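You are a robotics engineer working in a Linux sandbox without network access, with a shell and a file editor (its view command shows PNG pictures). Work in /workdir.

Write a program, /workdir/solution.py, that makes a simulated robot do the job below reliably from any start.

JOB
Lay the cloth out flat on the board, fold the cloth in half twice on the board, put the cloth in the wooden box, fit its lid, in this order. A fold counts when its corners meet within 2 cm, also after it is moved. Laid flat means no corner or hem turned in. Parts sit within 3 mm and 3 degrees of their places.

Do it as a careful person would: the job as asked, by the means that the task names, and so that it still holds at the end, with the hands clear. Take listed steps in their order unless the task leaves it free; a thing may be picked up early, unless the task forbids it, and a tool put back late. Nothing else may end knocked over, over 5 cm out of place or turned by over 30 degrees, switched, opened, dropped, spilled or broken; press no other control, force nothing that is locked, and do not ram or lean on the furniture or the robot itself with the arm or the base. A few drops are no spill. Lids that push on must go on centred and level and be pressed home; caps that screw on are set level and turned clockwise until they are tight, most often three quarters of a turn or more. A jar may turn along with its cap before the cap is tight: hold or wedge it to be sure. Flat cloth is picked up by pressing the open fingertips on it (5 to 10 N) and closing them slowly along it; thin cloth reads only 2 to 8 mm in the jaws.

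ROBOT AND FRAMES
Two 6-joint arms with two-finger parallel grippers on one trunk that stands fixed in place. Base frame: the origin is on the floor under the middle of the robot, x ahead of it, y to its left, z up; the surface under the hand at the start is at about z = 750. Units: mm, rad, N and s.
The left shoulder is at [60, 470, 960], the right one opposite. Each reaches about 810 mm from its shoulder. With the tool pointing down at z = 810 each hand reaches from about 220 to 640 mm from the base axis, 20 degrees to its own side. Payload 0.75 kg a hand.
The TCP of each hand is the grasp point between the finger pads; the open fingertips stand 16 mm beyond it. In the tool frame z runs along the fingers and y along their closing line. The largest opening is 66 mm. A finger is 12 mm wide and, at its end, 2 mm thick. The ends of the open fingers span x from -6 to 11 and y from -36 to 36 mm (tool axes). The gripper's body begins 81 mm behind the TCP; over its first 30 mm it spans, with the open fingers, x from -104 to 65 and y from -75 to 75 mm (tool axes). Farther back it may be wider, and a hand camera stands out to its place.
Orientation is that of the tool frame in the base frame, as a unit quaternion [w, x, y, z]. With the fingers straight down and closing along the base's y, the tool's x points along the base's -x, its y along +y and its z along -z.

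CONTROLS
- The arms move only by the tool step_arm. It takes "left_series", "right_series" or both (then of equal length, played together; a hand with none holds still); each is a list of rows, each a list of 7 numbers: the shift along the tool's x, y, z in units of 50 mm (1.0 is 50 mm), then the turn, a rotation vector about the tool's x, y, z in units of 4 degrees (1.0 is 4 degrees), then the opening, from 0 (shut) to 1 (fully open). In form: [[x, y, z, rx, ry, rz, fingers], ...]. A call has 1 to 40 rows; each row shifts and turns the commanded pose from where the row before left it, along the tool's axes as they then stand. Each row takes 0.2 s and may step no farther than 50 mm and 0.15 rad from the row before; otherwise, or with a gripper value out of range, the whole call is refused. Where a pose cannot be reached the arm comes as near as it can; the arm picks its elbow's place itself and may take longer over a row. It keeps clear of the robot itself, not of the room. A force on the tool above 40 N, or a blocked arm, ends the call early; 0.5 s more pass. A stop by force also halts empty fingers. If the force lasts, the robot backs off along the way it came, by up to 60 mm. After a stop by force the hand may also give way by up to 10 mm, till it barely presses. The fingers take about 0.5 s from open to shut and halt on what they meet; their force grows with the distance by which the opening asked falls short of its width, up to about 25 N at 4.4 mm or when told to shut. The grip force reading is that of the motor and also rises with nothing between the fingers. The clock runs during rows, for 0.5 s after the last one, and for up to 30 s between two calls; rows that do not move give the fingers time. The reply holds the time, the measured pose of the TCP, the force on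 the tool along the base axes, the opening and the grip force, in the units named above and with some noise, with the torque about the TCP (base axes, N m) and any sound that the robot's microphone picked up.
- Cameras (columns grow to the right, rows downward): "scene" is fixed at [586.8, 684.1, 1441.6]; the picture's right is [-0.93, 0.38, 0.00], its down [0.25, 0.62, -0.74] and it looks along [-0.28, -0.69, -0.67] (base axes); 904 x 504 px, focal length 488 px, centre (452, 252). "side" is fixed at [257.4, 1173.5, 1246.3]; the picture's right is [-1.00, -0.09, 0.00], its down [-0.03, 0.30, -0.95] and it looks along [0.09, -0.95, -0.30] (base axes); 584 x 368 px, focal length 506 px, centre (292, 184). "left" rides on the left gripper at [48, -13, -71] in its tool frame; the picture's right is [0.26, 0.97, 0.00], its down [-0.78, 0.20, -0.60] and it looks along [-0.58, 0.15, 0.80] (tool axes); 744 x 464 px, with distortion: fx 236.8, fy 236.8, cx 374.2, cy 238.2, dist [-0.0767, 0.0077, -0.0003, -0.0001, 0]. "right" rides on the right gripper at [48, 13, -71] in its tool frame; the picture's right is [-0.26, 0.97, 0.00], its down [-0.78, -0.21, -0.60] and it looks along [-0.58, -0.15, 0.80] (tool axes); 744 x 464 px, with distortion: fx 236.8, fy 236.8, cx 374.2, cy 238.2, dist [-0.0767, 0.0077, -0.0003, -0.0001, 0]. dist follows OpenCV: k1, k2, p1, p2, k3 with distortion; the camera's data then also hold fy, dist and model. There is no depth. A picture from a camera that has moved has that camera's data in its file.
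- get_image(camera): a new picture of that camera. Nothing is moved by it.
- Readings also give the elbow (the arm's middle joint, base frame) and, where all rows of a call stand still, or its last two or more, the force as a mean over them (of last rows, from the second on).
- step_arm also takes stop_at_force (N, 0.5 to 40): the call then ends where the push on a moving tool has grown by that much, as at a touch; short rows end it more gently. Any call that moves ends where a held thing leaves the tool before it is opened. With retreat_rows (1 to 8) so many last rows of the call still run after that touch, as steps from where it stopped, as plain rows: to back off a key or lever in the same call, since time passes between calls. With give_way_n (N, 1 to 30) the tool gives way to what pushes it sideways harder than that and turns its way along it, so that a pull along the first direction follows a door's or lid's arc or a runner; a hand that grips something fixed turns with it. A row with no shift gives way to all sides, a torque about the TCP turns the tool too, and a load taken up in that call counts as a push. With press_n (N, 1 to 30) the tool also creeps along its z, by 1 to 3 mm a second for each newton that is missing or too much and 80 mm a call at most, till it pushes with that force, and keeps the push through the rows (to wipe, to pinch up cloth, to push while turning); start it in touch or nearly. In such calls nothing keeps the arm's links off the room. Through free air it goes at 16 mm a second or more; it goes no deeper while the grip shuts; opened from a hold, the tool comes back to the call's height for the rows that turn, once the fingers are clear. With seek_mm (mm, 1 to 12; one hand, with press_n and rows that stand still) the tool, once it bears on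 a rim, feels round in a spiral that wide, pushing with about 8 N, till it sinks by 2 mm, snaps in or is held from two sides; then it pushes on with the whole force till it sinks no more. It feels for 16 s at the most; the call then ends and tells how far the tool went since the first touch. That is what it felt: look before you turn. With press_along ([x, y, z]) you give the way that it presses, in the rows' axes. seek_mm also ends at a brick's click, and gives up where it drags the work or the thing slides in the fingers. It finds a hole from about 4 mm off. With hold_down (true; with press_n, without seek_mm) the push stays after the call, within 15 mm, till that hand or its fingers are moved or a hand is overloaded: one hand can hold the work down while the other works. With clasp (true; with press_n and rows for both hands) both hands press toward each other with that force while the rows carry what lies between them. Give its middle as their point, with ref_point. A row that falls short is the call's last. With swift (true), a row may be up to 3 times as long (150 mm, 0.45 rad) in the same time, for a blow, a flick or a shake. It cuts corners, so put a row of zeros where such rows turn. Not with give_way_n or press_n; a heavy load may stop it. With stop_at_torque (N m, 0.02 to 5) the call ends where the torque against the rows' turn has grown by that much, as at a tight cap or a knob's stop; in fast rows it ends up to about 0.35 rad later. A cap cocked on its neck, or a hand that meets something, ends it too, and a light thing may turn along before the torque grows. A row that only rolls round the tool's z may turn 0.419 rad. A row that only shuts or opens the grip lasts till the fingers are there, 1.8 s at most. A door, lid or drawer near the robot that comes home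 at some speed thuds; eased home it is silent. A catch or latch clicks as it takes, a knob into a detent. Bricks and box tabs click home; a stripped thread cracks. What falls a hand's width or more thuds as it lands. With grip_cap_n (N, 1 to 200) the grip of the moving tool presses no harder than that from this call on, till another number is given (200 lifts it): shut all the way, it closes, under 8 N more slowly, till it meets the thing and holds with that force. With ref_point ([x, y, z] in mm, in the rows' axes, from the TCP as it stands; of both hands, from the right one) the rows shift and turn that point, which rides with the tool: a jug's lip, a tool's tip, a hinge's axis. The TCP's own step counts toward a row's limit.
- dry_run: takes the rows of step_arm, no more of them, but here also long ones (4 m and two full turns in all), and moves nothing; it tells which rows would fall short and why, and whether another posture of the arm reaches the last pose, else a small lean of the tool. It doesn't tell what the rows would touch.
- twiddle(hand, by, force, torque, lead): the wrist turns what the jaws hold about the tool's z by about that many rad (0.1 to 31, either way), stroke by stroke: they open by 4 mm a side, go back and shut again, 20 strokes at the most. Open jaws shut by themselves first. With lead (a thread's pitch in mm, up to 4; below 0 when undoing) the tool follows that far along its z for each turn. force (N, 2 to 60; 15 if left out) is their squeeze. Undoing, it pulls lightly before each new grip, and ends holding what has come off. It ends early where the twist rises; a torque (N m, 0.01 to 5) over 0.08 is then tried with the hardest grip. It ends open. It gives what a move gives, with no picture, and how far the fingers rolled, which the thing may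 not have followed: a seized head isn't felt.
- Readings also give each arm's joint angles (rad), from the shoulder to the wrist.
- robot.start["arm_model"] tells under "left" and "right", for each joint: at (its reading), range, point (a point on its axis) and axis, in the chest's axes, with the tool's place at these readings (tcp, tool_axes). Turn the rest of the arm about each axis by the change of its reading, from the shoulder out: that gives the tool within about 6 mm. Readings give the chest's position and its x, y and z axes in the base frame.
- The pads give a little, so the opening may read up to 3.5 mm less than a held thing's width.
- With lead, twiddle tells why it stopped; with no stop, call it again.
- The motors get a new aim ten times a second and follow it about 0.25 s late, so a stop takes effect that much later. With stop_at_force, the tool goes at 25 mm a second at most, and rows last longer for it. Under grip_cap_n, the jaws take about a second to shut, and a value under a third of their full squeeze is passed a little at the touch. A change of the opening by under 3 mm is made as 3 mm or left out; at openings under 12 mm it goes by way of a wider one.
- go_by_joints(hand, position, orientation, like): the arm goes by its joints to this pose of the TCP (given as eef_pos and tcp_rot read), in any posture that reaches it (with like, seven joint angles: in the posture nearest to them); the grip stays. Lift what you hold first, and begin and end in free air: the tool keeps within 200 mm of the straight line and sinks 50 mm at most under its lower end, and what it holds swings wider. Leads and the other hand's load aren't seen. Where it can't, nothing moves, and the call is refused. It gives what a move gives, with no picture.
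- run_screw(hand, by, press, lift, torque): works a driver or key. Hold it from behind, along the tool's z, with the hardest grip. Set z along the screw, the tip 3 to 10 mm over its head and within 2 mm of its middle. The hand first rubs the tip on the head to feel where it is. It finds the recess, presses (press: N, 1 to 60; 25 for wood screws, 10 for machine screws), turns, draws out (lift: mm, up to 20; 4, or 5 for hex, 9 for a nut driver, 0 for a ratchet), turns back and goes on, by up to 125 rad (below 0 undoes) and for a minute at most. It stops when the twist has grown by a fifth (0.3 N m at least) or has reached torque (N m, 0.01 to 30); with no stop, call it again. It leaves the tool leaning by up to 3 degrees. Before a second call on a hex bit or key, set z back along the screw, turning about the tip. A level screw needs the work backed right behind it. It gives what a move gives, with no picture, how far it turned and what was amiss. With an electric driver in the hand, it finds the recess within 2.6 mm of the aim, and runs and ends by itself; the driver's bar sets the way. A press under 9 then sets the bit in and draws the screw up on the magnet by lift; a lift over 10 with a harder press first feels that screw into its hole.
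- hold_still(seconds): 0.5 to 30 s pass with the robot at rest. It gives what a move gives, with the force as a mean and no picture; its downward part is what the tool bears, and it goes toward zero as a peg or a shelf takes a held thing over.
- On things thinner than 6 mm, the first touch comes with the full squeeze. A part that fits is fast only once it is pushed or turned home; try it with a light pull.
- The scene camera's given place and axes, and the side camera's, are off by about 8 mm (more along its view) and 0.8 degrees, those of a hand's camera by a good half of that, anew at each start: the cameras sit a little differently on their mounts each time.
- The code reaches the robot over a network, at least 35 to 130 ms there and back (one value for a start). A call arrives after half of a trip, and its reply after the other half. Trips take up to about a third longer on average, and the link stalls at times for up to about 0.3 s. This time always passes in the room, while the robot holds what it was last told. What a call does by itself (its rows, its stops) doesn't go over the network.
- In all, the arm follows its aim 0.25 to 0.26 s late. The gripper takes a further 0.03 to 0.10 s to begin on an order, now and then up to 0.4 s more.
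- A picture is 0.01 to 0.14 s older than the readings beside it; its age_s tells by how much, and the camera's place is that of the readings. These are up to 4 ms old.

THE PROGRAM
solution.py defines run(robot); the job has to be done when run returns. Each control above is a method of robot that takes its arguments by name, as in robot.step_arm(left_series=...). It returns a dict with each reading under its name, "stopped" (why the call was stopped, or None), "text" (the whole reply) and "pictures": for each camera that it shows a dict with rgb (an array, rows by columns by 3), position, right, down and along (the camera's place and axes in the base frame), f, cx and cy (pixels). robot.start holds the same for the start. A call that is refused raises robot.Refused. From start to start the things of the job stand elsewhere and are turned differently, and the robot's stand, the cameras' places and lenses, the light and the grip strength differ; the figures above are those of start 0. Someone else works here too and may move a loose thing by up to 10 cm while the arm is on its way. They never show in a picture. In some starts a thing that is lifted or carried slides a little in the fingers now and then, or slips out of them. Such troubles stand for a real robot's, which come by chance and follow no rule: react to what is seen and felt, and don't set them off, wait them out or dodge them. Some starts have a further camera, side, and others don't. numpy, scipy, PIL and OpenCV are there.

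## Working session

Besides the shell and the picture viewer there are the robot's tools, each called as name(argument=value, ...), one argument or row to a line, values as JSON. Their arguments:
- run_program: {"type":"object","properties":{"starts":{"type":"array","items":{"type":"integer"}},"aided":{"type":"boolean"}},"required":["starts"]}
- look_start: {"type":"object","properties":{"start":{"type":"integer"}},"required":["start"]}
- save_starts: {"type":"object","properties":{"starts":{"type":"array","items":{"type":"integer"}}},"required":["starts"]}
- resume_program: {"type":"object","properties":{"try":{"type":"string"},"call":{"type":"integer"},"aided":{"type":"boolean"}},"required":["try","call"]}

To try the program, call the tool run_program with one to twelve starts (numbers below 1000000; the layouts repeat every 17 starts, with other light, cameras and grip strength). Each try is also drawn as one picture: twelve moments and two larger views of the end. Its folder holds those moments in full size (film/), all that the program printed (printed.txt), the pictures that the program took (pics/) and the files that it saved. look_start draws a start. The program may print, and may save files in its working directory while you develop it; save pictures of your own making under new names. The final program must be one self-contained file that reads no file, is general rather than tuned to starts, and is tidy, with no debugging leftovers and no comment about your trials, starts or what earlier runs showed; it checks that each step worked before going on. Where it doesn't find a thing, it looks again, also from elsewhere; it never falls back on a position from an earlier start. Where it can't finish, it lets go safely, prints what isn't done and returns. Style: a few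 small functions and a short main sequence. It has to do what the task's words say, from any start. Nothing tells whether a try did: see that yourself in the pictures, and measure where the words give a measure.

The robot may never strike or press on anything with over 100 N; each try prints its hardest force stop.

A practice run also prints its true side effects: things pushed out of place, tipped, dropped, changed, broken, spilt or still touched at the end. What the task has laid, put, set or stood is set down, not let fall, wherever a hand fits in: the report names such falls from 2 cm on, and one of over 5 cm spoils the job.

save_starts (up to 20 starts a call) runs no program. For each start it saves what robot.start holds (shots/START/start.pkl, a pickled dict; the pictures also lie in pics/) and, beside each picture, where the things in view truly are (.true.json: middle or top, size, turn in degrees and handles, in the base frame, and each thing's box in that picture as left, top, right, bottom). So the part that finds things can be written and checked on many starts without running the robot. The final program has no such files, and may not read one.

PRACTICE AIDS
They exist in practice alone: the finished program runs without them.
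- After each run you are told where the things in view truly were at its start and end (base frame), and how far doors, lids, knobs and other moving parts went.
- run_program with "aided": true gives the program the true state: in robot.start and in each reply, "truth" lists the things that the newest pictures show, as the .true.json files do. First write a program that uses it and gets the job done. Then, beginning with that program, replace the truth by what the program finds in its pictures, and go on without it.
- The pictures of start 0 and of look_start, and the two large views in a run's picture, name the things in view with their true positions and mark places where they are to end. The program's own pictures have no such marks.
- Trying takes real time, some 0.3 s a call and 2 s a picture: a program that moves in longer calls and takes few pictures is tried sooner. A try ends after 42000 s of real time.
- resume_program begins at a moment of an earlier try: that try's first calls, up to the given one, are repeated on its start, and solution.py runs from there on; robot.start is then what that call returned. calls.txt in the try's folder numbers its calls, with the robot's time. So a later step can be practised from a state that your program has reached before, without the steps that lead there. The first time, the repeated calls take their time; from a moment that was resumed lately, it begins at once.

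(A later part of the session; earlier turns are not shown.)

run_program(
  starts=[0,1,2,3,5,6,7,8,9,11,13,16],
  aided=true,
)

```text
start 0: the program ran to its end; ended at 239 s after 129 calls; force stops 0; side effects: paste cloth is still touched; picture: runs/016_start0/film.png
truly, at the start (base frame, mm): cloth middle [456.0, 279.0, 765.0], its own corners [[426.0, 346.0, 745.0], [372.0, 281.0, 751.0], [552.0, 269.0, 745.0], [464.0, 349.0, 746.0]], 23% lying open; board top [398.0, -69.0, 750.0], turned -91.0 degrees; cloth box top [301.0, -417.0, 750.0], turned -91.0 degrees; wooden lid middle [562.0, -417.0, 766.0], turned -73.0 degrees; wooden box middle [301.0, -417.0, 767.0], turned -91.0 degrees
truly, at the end (base frame, mm): cloth middle [454.0, -40.0, 761.0], its own corners [[488.0, 77.0, 751.0], [466.0, -2.0, 755.0], [265.0, -104.0, 756.0], [523.0, -139.0, 765.0]], 53% lying open; board top [398.0, -69.0, 750.0], turned -91.0 degrees; cloth box top [301.0, -417.0, 750.0], turned -91.0 degrees; wooden lid middle [562.0, -417.0, 766.0], turned -73.0 degrees; sage jar middle [760.0, -232.0, 791.0], turned -89.0 degrees; laurel jar middle [770.0, -107.0, 782.0], turned -91.0 degrees; juniper jar middle [780.0, 77.0, 791.0], turned -103.0 degrees; myrrh jar middle [768.0, 178.0, 782.0], turned -111.0 degrees; benzoin jar middle [786.0, -8.0, 799.0], turned -74.0 degrees; cassia jar middle [777.0, -320.0, 799.0], turned -110.0 degrees; clove jar middle [770.0, 273.0, 799.0], turned -96.0 degrees; wooden box middle [301.0, -417.0, 767.0], turned -91.0 degrees; orris jar middle [775.0, -419.0, 782.0], turned -103.0 degrees; sandal jar middle [790.0, 358.0, 791.0], turned -90.0 degrees; vetiver jar middle [773.0, -515.0, 791.0], turned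 -112.0 degrees

start 1: the program ran to its end; ended at 234 s after 125 calls; force stops 0; side effects: paste cloth is still touched; picture: runs/016_start1/film.png
truly, at the start (base frame, mm): cloth middle [465.0, 190.0, 755.0], its own corners [[426.0, 253.0, 739.0], [370.0, 185.0, 748.0], [577.0, 173.0, 739.0], [466.0, 266.0, 740.0]], 26% lying open; board top [434.0, -149.0, 744.0], turned -91.0 degrees; cloth box top [337.0, -497.0, 744.0], turned -91.0 degrees; wooden lid middle [604.0, -496.0, 760.0], turned 99.0 degrees; wooden box middle [337.0, -497.0, 760.0], turned -91.0 degrees
truly, at the end (base frame, mm): cloth middle [386.0, -116.0, 748.0], its own corners [[275.0, 71.0, 746.0], [245.0, -240.0, 746.0], [552.0, -255.0, 745.0], [434.0, -116.0, 747.0]], 72% lying open; board top [434.0, -149.0, 744.0], turned -91.0 degrees; cloth box top [337.0, -497.0, 744.0], turned -91.0 degrees; wooden lid middle [604.0, -496.0, 760.0], turned 99.0 degrees; wooden box middle [337.0, -497.0, 760.0], turned -91.0 degrees; laurel jar middle [806.0, -187.0, 776.0], turned -92.0 degrees; benzoin jar middle [822.0, -88.0, 793.0], turned -74.0 degrees; juniper jar middle [816.0, -3.0, 785.0], turned -103.0 degrees; sage jar middle [795.0, -312.0, 785.0], turned -89.0 degrees

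start 2: the program ran to its end; ended at 237 s after 127 calls; force stops 0; side effects: paste cloth is still touched; picture: runs/016_start2/film.png
truly, at the start (base frame, mm): cloth middle [427.0, 351.0, 755.0], its own corners [[405.0, 417.0, 734.0], [342.0, 364.0, 741.0], [535.0, 308.0, 734.0], [442.0, 409.0, 734.0]], 22% lying open; board top [421.0, -32.0, 739.0], turned -91.0 degrees; cloth box top [324.0, -381.0, 739.0], turned -91.0 degrees; wooden lid middle [600.0, -383.0, 755.0], turned -117.0 degrees; wooden box middle [324.0, -381.0, 755.0], turned -91.0 degrees
truly, at the end (base frame, mm): cloth middle [416.0, 4.0, 741.0], its own corners [[258.0, -153.0, 740.0], [573.0, -147.0, 741.0], [570.0, 165.0, 740.0], [256.0, 150.0, 741.0]], 99% lying open; board top [421.0, -32.0, 739.0], turned -91.0 degrees; cloth box top [324.0, -381.0, 739.0], turned -91.0 degrees; wooden lid middle [600.0, -383.0, 755.0], turned -117.0 degrees; wooden box middle [324.0, -381.0, 755.0], turned -91.0 degrees

start 3: the program ran to its end; ended at 181 s after 102 calls; force stops 0; side effects: paste cloth is still touched; picture: runs/016_start3/film.png
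truly, at the start (base frame, mm): cloth middle [487.0, 199.0, 766.0], its own corners [[453.0, 255.0, 745.0], [396.0, 208.0, 755.0], [607.0, 171.0, 745.0], [484.0, 267.0, 747.0]], 25% lying open; board top [454.0, -141.0, 750.0], turned -91.0 degrees; cloth box top [360.0, -490.0, 750.0], turned -91.0 degrees; wooden lid middle [607.0, -522.0, 766.0], turned 91.0 degrees; wooden box middle [360.0, -490.0, 767.0], turned -91.0 degrees
truly, at the end (base frame, mm): cloth middle [533.0, -93.0, 759.0], its own corners [[618.0, -2.0, 755.0], [454.0, -10.0, 751.0], [514.0, -305.0, 751.0], [411.0, -50.0, 751.0]], 40% lying open; board top [454.0, -141.0, 750.0], turned -91.0 degrees; cloth box top [360.0, -490.0, 750.0], turned -91.0 degrees; wooden lid middle [607.0, -522.0, 766.0], turned 91.0 degrees; wooden box middle [360.0, -490.0, 767.0], turned -91.0 degrees; sage jar middle [817.0, -301.0, 791.0], turned -88.0 degrees; laurel jar middle [826.0, -175.0, 782.0], turned -91.0 degrees; cassia jar middle [835.0, -388.0, 799.0], turned -110.0 degrees; benzoin jar middle [841.0, -77.0, 799.0], turned -73.0 degrees; orris jar middle [834.0, -487.0, 782.0], turned -103.0 degrees; juniper jar middle [834.0, 9.0, 791.0], turned -102.0 degrees; myrrh jar middle [821.0, 110.0, 782.0], turned -110.0 degrees; vetiver jar middle [833.0, -583.0, 791.0], turned -112.0 degrees

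start 5: the program ran to its end; ended at 248 s after 132 calls; force stops 0; side effects: paste cloth is still touched; picture: runs/016_start5/film.png
truly, at the start (base frame, mm): cloth middle [425.0, 282.0, 755.0], its own corners [[371.0, 321.0, 740.0], [341.0, 250.0, 742.0], [534.0, 302.0, 740.0], [398.0, 356.0, 741.0]], 24% lying open; board top [431.0, -74.0, 745.0], turned -85.0 degrees; cloth box top [370.0, -430.0, 745.0], turned -85.0 degrees; wooden lid middle [656.0, -426.0, 761.0], turned 100.0 degrees; wooden box middle [370.0, -430.0, 761.0], turned -85.0 degrees
truly, at the end (base frame, mm): cloth middle [410.0, -53.0, 747.0], its own corners [[272.0, -224.0, 746.0], [244.0, 88.0, 750.0], [558.0, 102.0, 745.0], [529.0, -190.0, 745.0]], 89% lying open; board top [431.0, -74.0, 745.0], turned -85.0 degrees; cloth box top [370.0, -430.0, 745.0], turned -85.0 degrees; wooden lid middle [656.0, -426.0, 761.0], turned 100.0 degrees; sage jar middle [807.0, -199.0, 786.0], turned -83.0 degrees; laurel jar middle [805.0, -73.0, 777.0], turned -86.0 degrees; juniper jar middle [796.0, 111.0, 786.0], turned -97.0 degrees; myrrh jar middle [773.0, 211.0, 777.0], turned -105.0 degrees; benzoin jar middle [810.0, 27.0, 794.0], turned -68.0 degrees; cassia jar middle [834.0, -284.0, 794.0], turned -104.0 degrees; wooden box middle [370.0, -430.0, 761.0], turned -85.0 degrees; clove jar middle [765.0, 305.0, 794.0], turned -90.0 degrees; orris jar middle [842.0, -383.0, 777.0], turned -97.0 degrees; sandal jar middle [776.0, 392.0, 786.0], turned -85.0 degrees; vetiver jar middle [850.0, -478.0, 786.0], turned -106.0 degrees

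start 6: the program ran to its end; ended at 227 s after 116 calls; force stops 0; side effects: paste cloth is still touched; picture: runs/016_start6/film.png
truly, at the start (base frame, mm): cloth middle [356.0, 301.0, 768.0], its own corners [[333.0, 369.0, 747.0], [271.0, 315.0, 758.0], [458.0, 265.0, 748.0], [373.0, 369.0, 750.0]], 23% lying open; board top [438.0, -94.0, 752.0], turned -84.0 degrees; cloth box top [384.0, -452.0, 752.0], turned -84.0 degrees; wooden lid middle [663.0, -409.0, 768.0], turned -90.0 degrees; wooden box middle [384.0, -452.0, 769.0], turned -84.0 degrees
truly, at the end (base frame, mm): cloth middle [342.0, 117.0, 759.0], its own corners [[351.0, 116.0, 748.0], [357.0, 288.0, 770.0], [424.0, 163.0, 750.0], [311.0, -79.0, 753.0]], 50% lying open; board top [438.0, -94.0, 752.0], turned -84.0 degrees; cloth box top [384.0, -452.0, 752.0], turned -84.0 degrees; wooden lid middle [663.0, -409.0, 768.0], turned -90.0 degrees; wooden box middle [384.0, -452.0, 769.0], turned -84.0 degrees

start 7: the program ran to its end; ended at 225 s after 118 calls; force stops 0; side effects: paste cloth is still touched; picture: runs/016_start7/film.png
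truly, at the start (base frame, mm): cloth middle [321.0, 296.0, 769.0], its own corners [[306.0, 359.0, 750.0], [242.0, 328.0, 757.0], [417.0, 240.0, 752.0], [363.0, 367.0, 752.0]], 25% lying open; board top [369.0, -66.0, 756.0], turned -90.0 degrees; cloth box top [282.0, -415.0, 755.0], turned -90.0 degrees; wooden lid middle [532.0, -469.0, 771.0], turned 93.0 degrees; wooden box middle [282.0, -415.0, 772.0], turned -90.0 degrees
truly, at the end (base frame, mm): cloth middle [397.0, -38.0, 758.0], its own corners [[562.0, 111.0, 756.0], [246.0, 115.0, 764.0], [243.0, -194.0, 760.0], [535.0, -157.0, 756.0]], 93% lying open; board top [369.0, -66.0, 756.0], turned -90.0 degrees; cloth box top [282.0, -415.0, 755.0], turned -90.0 degrees; wooden lid middle [532.0, -469.0, 771.0], turned 93.0 degrees; sage jar middle [733.0, -223.0, 796.0], turned -88.0 degrees; juniper jar middle [749.0, 86.0, 796.0], turned -102.0 degrees; laurel jar middle [741.0, -98.0, 787.0], turned -91.0 degrees; myrrh jar middle [735.0, 188.0, 787.0], turned -110.0 degrees; benzoin jar middle [756.0, 1.0, 804.0], turned -73.0 degrees; cassia jar middle [752.0, -311.0, 804.0], turned -109.0 degrees; clove jar middle [735.0, 282.0, 804.0], turned -95.0 degrees; orris jar middle [751.0, -409.0, 787.0], turned -102.0 degrees; wooden box middle [282.0, -415.0, 772.0], turned -90.0 degrees; sandal jar middle [754.0, 368.0, 796.0], turned -90.0 degrees; vetiver jar middle [751.0, -505.0, 796.0], turned -111.0 degrees

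start 8: the program ran to its end; ended at 225 s after 117 calls; force stops 0; side effects: paste cloth is still touched; picture: runs/016_start8/film.png
truly, at the start (base frame, mm): cloth middle [284.0, 316.0, 748.0], its own corners [[249.0, 375.0, 731.0], [190.0, 322.0, 741.0], [388.0, 297.0, 731.0], [300.0, 395.0, 731.0]], 23% lying open; board top [380.0, -14.0, 736.0], turned -86.0 degrees; cloth box top [314.0, -369.0, 736.0], turned -86.0 degrees; wooden lid middle [559.0, -381.0, 752.0], turned 7.0 degrees; wooden box middle [314.0, -369.0, 753.0], turned -86.0 degrees
truly, at the end (base frame, mm): cloth middle [401.0, -2.0, 739.0], its own corners [[548.0, 154.0, 737.0], [239.0, 130.0, 737.0], [325.0, -152.0, 737.0], [553.0, -156.0, 737.0]], 88% lying open; board top [380.0, -14.0, 736.0], turned -86.0 degrees; cloth box top [314.0, -369.0, 736.0], turned -86.0 degrees; wooden lid middle [559.0, -381.0, 752.0], turned 7.0 degrees; wooden box middle [314.0, -369.0, 753.0], turned -86.0 degrees

start 9: the program ran to its end; ended at 208 s after 104 calls; force stops 0; side effects: paste cloth is still touched; picture: runs/016_start9/film.png
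truly, at the start (base frame, mm): cloth middle [389.0, 301.0, 766.0], its own corners [[349.0, 350.0, 752.0], [296.0, 307.0, 751.0], [491.0, 280.0, 749.0], [386.0, 388.0, 749.0]], 29% lying open; board top [394.0, -67.0, 754.0], turned -89.0 degrees; cloth box top [312.0, -419.0, 754.0], turned -89.0 degrees; wooden lid middle [577.0, -407.0, 770.0], turned 165.0 degrees; wooden box middle [312.0, -419.0, 770.0], turned -89.0 degrees
truly, at the end (base frame, mm): cloth middle [494.0, -51.0, 765.0], its own corners [[404.0, -147.0, 758.0], [475.0, -143.0, 758.0], [584.0, 40.0, 756.0], [371.0, -4.0, 755.0]], 35% lying open; board top [394.0, -67.0, 754.0], turned -89.0 degrees; cloth box top [312.0, -419.0, 754.0], turned -89.0 degrees; wooden lid middle [577.0, -407.0, 770.0], turned 165.0 degrees; laurel jar middle [767.0, -88.0, 786.0], turned -89.0 degrees; sage jar middle [762.0, -214.0, 795.0], turned -86.0 degrees; juniper jar middle [769.0, 95.0, 795.0], turned -100.0 degrees; benzoin jar middle [779.0, 11.0, 803.0], turned -71.0 degrees; myrrh jar middle [752.0, 196.0, 786.0], turned -109.0 degrees; cassia jar middle [783.0, -301.0, 803.0], turned -108.0 degrees; clove jar middle [750.0, 291.0, 803.0], turned -94.0 degrees; wooden box middle [312.0, -419.0, 770.0], turned -89.0 degrees; orris jar middle [785.0, -400.0, 786.0], turned -101.0 degrees; sandal jar middle [767.0, 377.0, 795.0], turned -88.0 degrees; vetiver jar middle [787.0, -496.0, 795.0], turned -110.0 degrees

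start 11: the program ran to its end; ended at 235 s after 102 calls; force stops 0; side effects: paste cloth is still touched; picture: runs/016_start11/film.png
truly, at the start (base frame, mm): cloth middle [427.0, 307.0, 763.0], its own corners [[422.0, 394.0, 749.0], [361.0, 345.0, 761.0], [510.0, 234.0, 749.0], [477.0, 372.0, 751.0]], 25% lying open; board top [431.0, -74.0, 754.0], turned -92.0 degrees; cloth box top [329.0, -421.0, 754.0], turned -92.0 degrees; wooden lid middle [579.0, -428.0, 770.0], turned -96.0 degrees; wooden box middle [329.0, -421.0, 770.0], turned -92.0 degrees; sage jar middle [790.0, -243.0, 795.0], turned -90.0 degrees; cassia jar middle [806.0, -330.0, 803.0], turned -111.0 degrees; orris jar middle [802.0, -429.0, 786.0], turned -104.0 degrees
truly, at the end (base frame, mm): cloth middle [362.0, 176.0, 765.0], its own corners [[352.0, 310.0, 749.0], [366.0, 182.0, 749.0], [361.0, -18.0, 755.0], [390.0, 113.0, 755.0]], 33% lying open; board top [431.0, -74.0, 754.0], turned -92.0 degrees; cloth box top [329.0, -421.0, 754.0], turned -92.0 degrees; wooden lid middle [579.0, -428.0, 770.0], turned -96.0 degrees; wooden box middle [329.0, -421.0, 770.0], turned -92.0 degrees

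start 13: the program ran to its end; ended at 248 s after 133 calls; force stops 0; side effects: paste cloth is still touched; picture: runs/016_start13/film.png
truly, at the start (base frame, mm): cloth middle [390.0, 260.0, 756.0], its own corners [[355.0, 322.0, 738.0], [307.0, 257.0, 745.0], [493.0, 251.0, 738.0], [411.0, 340.0, 740.0]], 24% lying open; board top [402.0, -98.0, 744.0], turned -87.0 degrees; cloth box top [328.0, -451.0, 743.0], turned -87.0 degrees; wooden lid middle [594.0, -451.0, 759.0], turned -84.0 degrees; wooden box middle [328.0, -451.0, 760.0], turned -87.0 degrees
truly, at the end (base frame, mm): cloth middle [405.0, -67.0, 746.0], its own corners [[269.0, -239.0, 747.0], [579.0, -192.0, 753.0], [529.0, 112.0, 744.0], [252.0, 60.0, 746.0]], 94% lying open; board top [402.0, -98.0, 744.0], turned -87.0 degrees; cloth box top [328.0, -451.0, 743.0], turned -87.0 degrees; wooden lid middle [594.0, -451.0, 759.0], turned -84.0 degrees; wooden box middle [328.0, -451.0, 760.0], turned -87.0 degrees

start 16: the program ran to its end; ended at 240 s after 129 calls; force stops 0; side effects: paste cloth is still touched; picture: runs/016_start16/film.png
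truly, at the start (base frame, mm): cloth middle [297.0, 347.0, 752.0], its own corners [[270.0, 459.0, 736.0], [210.0, 374.0, 743.0], [396.0, 288.0, 736.0], [329.0, 430.0, 736.0]], 28% lying open; board top [384.0, -1.0, 741.0], turned -84.0 degrees; cloth box top [331.0, -359.0, 741.0], turned -84.0 degrees; wooden lid middle [613.0, -424.0, 757.0], turned -168.0 degrees; wooden box middle [331.0, -359.0, 757.0], turned -84.0 degrees
truly, at the end (base frame, mm): cloth middle [394.0, -8.0, 743.0], its own corners [[267.0, -158.0, 757.0], [231.0, 130.0, 742.0], [538.0, 157.0, 742.0], [551.0, -157.0, 742.0]], 92% lying open; board top [384.0, -1.0, 741.0], turned -84.0 degrees; cloth box top [331.0, -359.0, 741.0], turned -84.0 degrees; wooden lid middle [613.0, -424.0, 757.0], turned -168.0 degrees; wooden box middle [331.0, -359.0, 757.0], turned -84.0 degrees
```

```bash
cd /workdir && ls && wc -l src/*.py dev/*.py && ls tries 2>/dev/null | tail -30
```

```text
__pycache__
dev
geo.py
last
lg
mk.py
mk.sh
mont.py
pics
pr
runs
shots
solution.py
src
start0
sub.py
tmp
   66 src/a_head.py
  113 src/b_arm.py
  131 src/c_view.py
  169 src/d_rig.py
   96 src/e_sight.py
  112 src/f_cloth.py
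   71 dev/base.py
   90 dev/bk.py
  130 dev/bkv.py
   22 dev/e1.py
   16 dev/e10.py
   14 dev/e2.py
   23 dev/e3.py
   34 dev/e4.py
   28 dev/e5.py
   13 dev/e6.py
   16 dev/e7.py
    8 dev/e8.py
   19 dev/e9.py
   19 dev/kin.py
   43 dev/off.py
   34 dev/prim.py
   59 dev/spy.py
   40 dev/vis.py
 1366 total
```

```bash
cd /workdir && cat src/a_head.py src/b_arm.py src/c_view.py
```

```text
"""Spread a cloth on the board, fold it twice, put it in the wooden box and fit the lid.

Lengths are in mm and angles in rad, in the base frame. A hand's pose is the point between
its fingertips and the tool's rotation matrix.
"""
from collections import namedtuple
from itertools import combinations, permutations, product, zip_longest

import cv2
import numpy as np
from scipy import ndimage
from scipy.optimize import least_squares
from scipy.spatial.transform import Rotation

BOARD, BOARD_HEIGHT = 420.0, 6.0
CLOTH, CHECK = 315.0, 33.4
BOX, BOX_HEIGHT, BOX_FLOOR = 216.0, 45.0, 6.0
LID_HEIGHT, KNOB_HEIGHT = 14.0, 44.0
UPPER_ARM, FOREARM, HAND, FINGER = np.array([59.55, 0.0, 300.0]), 300.0, 215.7, 16.0
X, Y, UP = np.eye(3)
DEG, QUARTER = np.pi / 180, np.pi / 2

Square = namedtuple("Square", "centre yaw")
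Corner = namedtuple("Corner", "score place inward")
Step = namedtuple("Step", "tip rot opening", defaults=(None, None, None))


class Trouble(Exception):
    """A step could not be done as planned."""


# ---------------------------------------------------------------- geometry

def turn(vector):
    return cv2.Rodrigues(np.asarray(vector, float))[0]


def turn_between(first, second):
    return Rotation.from_matrix(first.T @ second).as_rotvec()


def length(vectors):
    return np.linalg.norm(vectors, axis=-1)


def mix(first, second, share):
    return first + (second - first) * share


def heading(angle):
    return np.array([np.cos(angle), np.sin(angle), 0.0])


def bearing(vector):
    return np.arctan2(vector[1], vector[0])


def wrap(angle, period=2 * np.pi):
    return (angle + period / 2) % period - period / 2


def pointing(yaw, lean=0.0):
    """Fingers down with the camera facing yaw, and the fingertips leant that way."""
    return turn(UP * yaw) @ turn(-Y * lean) @ np.diag([-1.0, 1.0, -1.0])


# ---------------------------------------------------------------- arms

class Arm:
    """Kinematics of one arm, with the errors of its joints, its foot and its camera."""

    SPREAD = np.r_[np.array([1, .5, .5, 3, 3, 4]) * DEG, 6, 4, 3, 6, 6, 6, [.5 * DEG] * 3, .01, 2, 2]
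    BODY = np.array([(x, y * side, z) for side in (1, -1) for x, y, z in (
        (0, 40, 0), (0, 68, -80), (-30, 76, -97), (30, 76, -97), (-104, 25, -100), (68, 25, -90))])

    def __init__(self, name, reading):
        self.name, self.side = name, 1 if name == "left" else -1
        self.shoulder = np.array([60.0, 470.0 * self.side, 960.0])
        self.error = np.zeros(len(self.SPREAD))
        self.read(reading)
        self.aim, self.lead, self.opening = None, np.zeros(6), 1.0
        self.goal = Step(*self.pose())
        picture = reading["pictures"][name]
        self.mount = (self.goal.rot.T @ (picture["position"] - self.goal.tip),
                      self.goal.rot.T @ camera_axes(picture))

    def read(self, reading):
        self.joints = np.delete(reading[self.name + "_joint angles"], 2)
        self.joints[[0, 3, 5]] *= -self.side
        self.width = reading[self.name + "_width"]
        self.squeeze = reading[self.name + "_grasp_force"]

    @property
    def holding(self):
        return self.opening == 0 and self.width > .7

    def forward(self, q):
        upper = turn(UP * q[0]) @ turn(Y * q[1])
        fore = upper @ turn(Y * (q[2] - QUARTER))
        rot = fore @ turn(X * q[3]) @ turn(Y * q[4]) @ turn(X * q[5]) @ turn(Y * QUARTER)
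        return self.shoulder + upper @ UPPER_ARM + fore[:, 0] * FOREARM + rot[:, 2] * HAND, rot

    def pose(self, joints=None):
        """The true pose at these joint readings."""
        tip, rot = self.forward((self.joints if joints is None else joints) + self.error[:6])
        return tip + self.error[6:9], rot

    def solve(self, tip, rot):
        """The joint readings at a true pose; NaN where it is too far."""
        wrist = tip - self.error[6:9] - rot[:, 2] * HAND - self.shoulder
        out, far, upper = length(wrist[:2]), length(wrist), length(UPPER_ARM)
        if far > upper + FOREARM:
            return np.full(6, np.nan)
        lean = np.arctan2(out, wrist[2])
        lean -= np.arccos((upper ** 2 + far ** 2 - FOREARM ** 2) / (2 * upper * far))
        dip = np.arctan2(upper * np.cos(lean) - wrist[2], out - upper * np.sin(lean))
        lean -= np.arctan2(UPPER_ARM[0], UPPER_ARM[2])
        m = (turn(UP * bearing(wrist)) @ turn(Y * dip)).T @ rot @ turn(-Y * QUARTER)
        return np.array([bearing(wrist), lean, dip - lean + QUARTER, np.arctan2(m[1, 0], -m[2, 0]),
                         np.arccos(m[0, 0]), np.arctan2(m[0, 1], m[0, 2])]) - self.error[:6]

    def reaches(self, tip, rot):
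        """Whether the joints allow a pose and the hand keeps off the robot's base plate."""
        q = self.solve(tip, rot)
        body = tip + self.BODY @ rot.T
        over_plate = (body[:, 0] < 178) & (abs(body[:, 1]) < 660) & (body[:, 2] < 842)
        return bool(q[1] < 1.17 and .2 < q[2] < 2.9 and abs(q[3]) < 1.9 and .25 < q[4] < 2.12
                    and abs(q[5]) < 2.85 and not over_plate.any())

    def step_to(self, tip, rot, opening=None):
        """A step to this pose, with the fingers leant outward as far as the arm's reach asks."""
        axis = heading(bearing(tip - self.shoulder) - QUARTER)
        for angle in np.arange(0, 76, 3) * DEG:
            if self.reaches(tip, turn(axis * angle) @ rot):
                return Step(tip, turn(axis * angle) @ rot, opening)
        raise Trouble(f"the {self.name} hand does not reach {np.round(tip)}")

    def level_step(self, tip, yaw, slack=0, least=0):
        """A step to tip with both fingertips level, facing within slack degrees of yaw; or None."""
        leans = range(least or -36, 40, 3)
        for lean, off in sorted(product(leans, range(-slack, slack + 1, 10)),
                                key=lambda choice: abs(choice[0] - 5) + abs(choice[1])):
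            rot = pointing(yaw + off * DEG, lean * DEG)
            if all(self.reaches(tip + UP * up, rot) for up in (-8, 60)):
                return Step(tip, rot)
        return None

    def head_for(self, step):
        """Make a step the new goal; gives the joint angles to command for it."""
        self.goal = Step(*(old if new is None else new for old, new in zip(self.goal[:2], step)))
        self.opening = self.opening if step.opening is None else step.opening
        joints = self.solve(self.goal.tip, self.goal.rot)
        if np.isnan(joints).any():
            raise Trouble(f"the {self.name} hand does not reach {np.round(self.goal.tip)}")
        self.aim = joints + self.lead
        return self.aim

    def rows(self, start, end, count):
        """The rows of step_arm that take the joints evenly from start to end."""
        poses = [self.forward(q) for q in np.linspace(start, end, count + 1)]
        return [[*(a_rot.T @ (b - a - (b_rot - a_rot)[:, 2] * FINGER) / 50).tolist(),
                 *(turn_between(a_rot, b_rot) / (4 * DEG)).tolist(), float(self.opening)]
                for (a, a_rot), (b, b_rot) in zip(poses, poses[1:])]

    def rows_needed(self, start, end, speed):
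        rows = np.array(self.rows(start, end, 6))
        return int(6 * max(length(rows[:, :3]).max() * 250 / speed, length(rows[:, 3:6]).max() / 2)) + 1

    def view(self, picture, joints=None):
        """A picture of this hand's camera, placed where the camera truly is."""
        tip, rot = self.pose(joints)
        place, axes = self.mount
        place = place + self.error[9:12]
        edges = [np.cross(Y, 12 * X - place)]
        edges += [np.cross([24, 0, 60], [8, 29 * side, 0] - place) * side for side in (1, -1)]
        return View(picture, tip + rot @ place, rot @ turn(self.error[12:15]) @ axes, self.error[15:],
                    rot @ np.transpose(edges))


# ---------------------------------------------------------------- pictures

def camera_axes(picture):
    axes = np.column_stack([picture[key] for key in ("right", "down", "along")])
    return Rotation.from_matrix(axes).as_matrix()


def developed(picture):
    return dict(picture, smooth=cv2.GaussianBlur(picture["rgb"].astype(np.float32), (0, 0), .7) + 4)


def warmth(colours):
    """Clearly positive on wood and on the board, clearly negative on the blue table."""
    return np.log(colours[..., 0] / colours[..., 2])


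class View:
    """A picture with the place, axes and lens of its camera."""

    def __init__(self, picture, place, axes, lens_error=(0, 0, 0), fingers=-np.outer(UP, [1, 1, 1])):
        self.image, self.place, self.axes, self.fingers = picture["smooth"], place, axes, fingers
        self.focal = np.array([picture["f"], picture.get("fy", picture["f"])]) * (1 + lens_error[0])
        self.middle = np.array([picture["cx"], picture["cy"]]) - .5 + lens_error[1:]
        self.distortion = np.array(picture.get("dist", np.zeros(5)), float)

    def pixels(self, points):
        seen = (points - self.place) @ self.axes
        x, y = np.moveaxis(seen[..., :2] / np.maximum(seen[..., 2:], 1.0), -1, 0)
        k1, k2, p1, p2, k3 = self.distortion
        r2 = np.minimum(x * x + y * y, 9)
        scale = 1 + r2 * (k1 + r2 * (k2 + r2 * k3)) + 2 * (p1 * y + p2 * x) * (r2 < 9)
        return np.stack([x * scale + p2 * r2, y * scale + p1 * r2], -1) * self.focal + self.middle

    def colours(self, pixels):
        """Colours at a 2-D array of pixels; black outside the picture."""
        pixels = np.clip(pixels, -9, 4000).astype(np.float32)
        return cv2.remap(self.image, pixels, None, cv2.INTER_LINEAR, borderValue=(4, 4, 4))

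    def shows(self, points):
        """Whether points are in the picture, and before the open fingers or between them."""
        pixels = self.pixels(points)
        inside = (pixels > 2) & (pixels < np.array(self.image.shape[1::-1]) - 3)
        free = (points - self.place) @ self.fingers > 0
        return inside.all(-1) & (free[..., 0] | free[..., 1:].all(-1))


def slab_outline(square, size, height, eye):
    """Points on the outline of a square slab as seen from eye, and the outline's direction there."""
    points, ways = [], []
    for out in (heading(square.yaw + k * QUARTER) for k in range(4)):
        middle, way = square.centre + out * size / 2, np.cross(UP, out)
        middle = middle - UP * height * ((eye - middle) @ out > 0)
        points += [middle + way * size * share for share in np.linspace(-.46, .46, 24)]
        ways += [way] * 24
    return np.array(points), np.array(ways)


def find_edges(view, points, ways, reach):
    """Where brown first gives way to blue across an expected outline: found, pixels, normals."""
    pixels = view.pixels(points)
    along = view.pixels(points + ways) - pixels
    normals = along[:, ::-1] * [-1, 1] / (length(along)[:, None] + 1e-9)
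    offsets = np.arange(-reach - 3, reach + 3.1, .5)
    colours = view.colours(pixels[:, None] + offsets[:, None] * normals[:, None])
    warm, tint = warmth(colours), colours[..., 0] - colours[..., 2]
    crossing = (warm[:, :-12] > .3) & (warm[:, 12:] < -.17)
    crossing &= np.arange(crossing.shape[1]) < crossing.argmax(1)[:, None] + 12
    fall = (tint[:, 4:-8] - tint[:, 8:-4]) * crossing
    first = fall.argmax(1)
    profile = np.take_along_axis(tint, first[:, None] + np.arange(13), 1)
    brown = np.clip((profile - profile[:, -1:]) / (profile[:, :1] - profile[:, -1:] + 1e-6), 0, 1)
    shift = offsets[first] + (brown.sum(1) - .5) / 2
    return fall.max(1) > 3, pixels + shift[:, None] * normals, normals


def fit_outlines(model, size, reaches, extra=lambda: ()):
    """Fit the size unknowns of model, which gives (view, points, ways) for each picture.

    The unknowns are in units of their expected spread. Gives them and the edge points that agree.
    """
    def misses(x):
        return np.concatenate([((view.pixels(points) - pixels) * normals).sum(1)[found]
                               for (view, points, _), (found, pixels, normals) in zip(model(x), edges)])

    def cost(x):
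        miss = misses(x) * 8 / reach
        return np.r_[np.sign(miss) * np.sqrt(np.log1p(miss ** 2)), extra(), x]

    x = np.zeros(size)
    for reach in reaches:
        edges = [find_edges(*outline, reach) for outline in model(x)]
        x = least_squares(cost, x, max_nfev=12).x
    return x, int((abs(misses(x)) < 1.5).sum())


def ground(centre, yaw, half, pitch):
    """A level grid of points; its first index runs along yaw and its second to the left of that."""
    line = np.arange(-half, half + 1, pitch, dtype=float)
    return centre + line[:, None, None] * heading(yaw) + line[:, None] * heading(yaw + QUARTER)


def find_square(view, around, half, size, allowed=lambda points: True):
    """The square of this size that is most brown within and most blue around, and its score."""
    best, inner = (-np.inf, None), int(size / 5) | 1
    for yaw in np.arange(0, 90, 3) * DEG:
        points = ground(around, yaw, half, 5)
        colours = view.colours(view.pixels(points))
        brown = (warmth(colours) > .3) & (colours[..., 0] > 1.12 * colours[..., 1]) & allowed(points)
        blue = (warmth(colours) < -.17).astype(float)
        rim = [ndimage.uniform_filter(blue, n) * n * n for n in (inner + 6, inner)]
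        score = ndimage.uniform_filter(brown - blue, inner) + .5 * (rim[0] - rim[1]) / (12 * inner + 36)
        if score.max() > best[0]:
            best = score.max(), Square(points.reshape(-1, 3)[score.argmax()], yaw)
    return best


def fingertip_pixels(views, expected):
    """The inner end of each open finger: the peak of what stays colourless in all these pictures."""
    colour = np.mean([np.ptp(view.image, axis=2) for view in views], 0)
    parts = ndimage.label(colour < .45 * np.median(colour[:150]))[0]
    across = (expected[1] - expected[0]) / length(expected[1] - expected[0])
    found = []
    for (column, row), inward in zip(expected.astype(int) - 45, (across, -across)):
        window = parts[row:row + 90, column:column + 90]
        finger = np.argwhere(window == np.bincount(window.ravel(), minlength=2)[1:].argmax() + 1)[:, ::-1]
        if not len(finger):
            return None
        found.append(finger[(finger @ (across[::-1] * [1, -1] + .7 * inward)).argmax()] + (column, row))
    return np.array(found)
```

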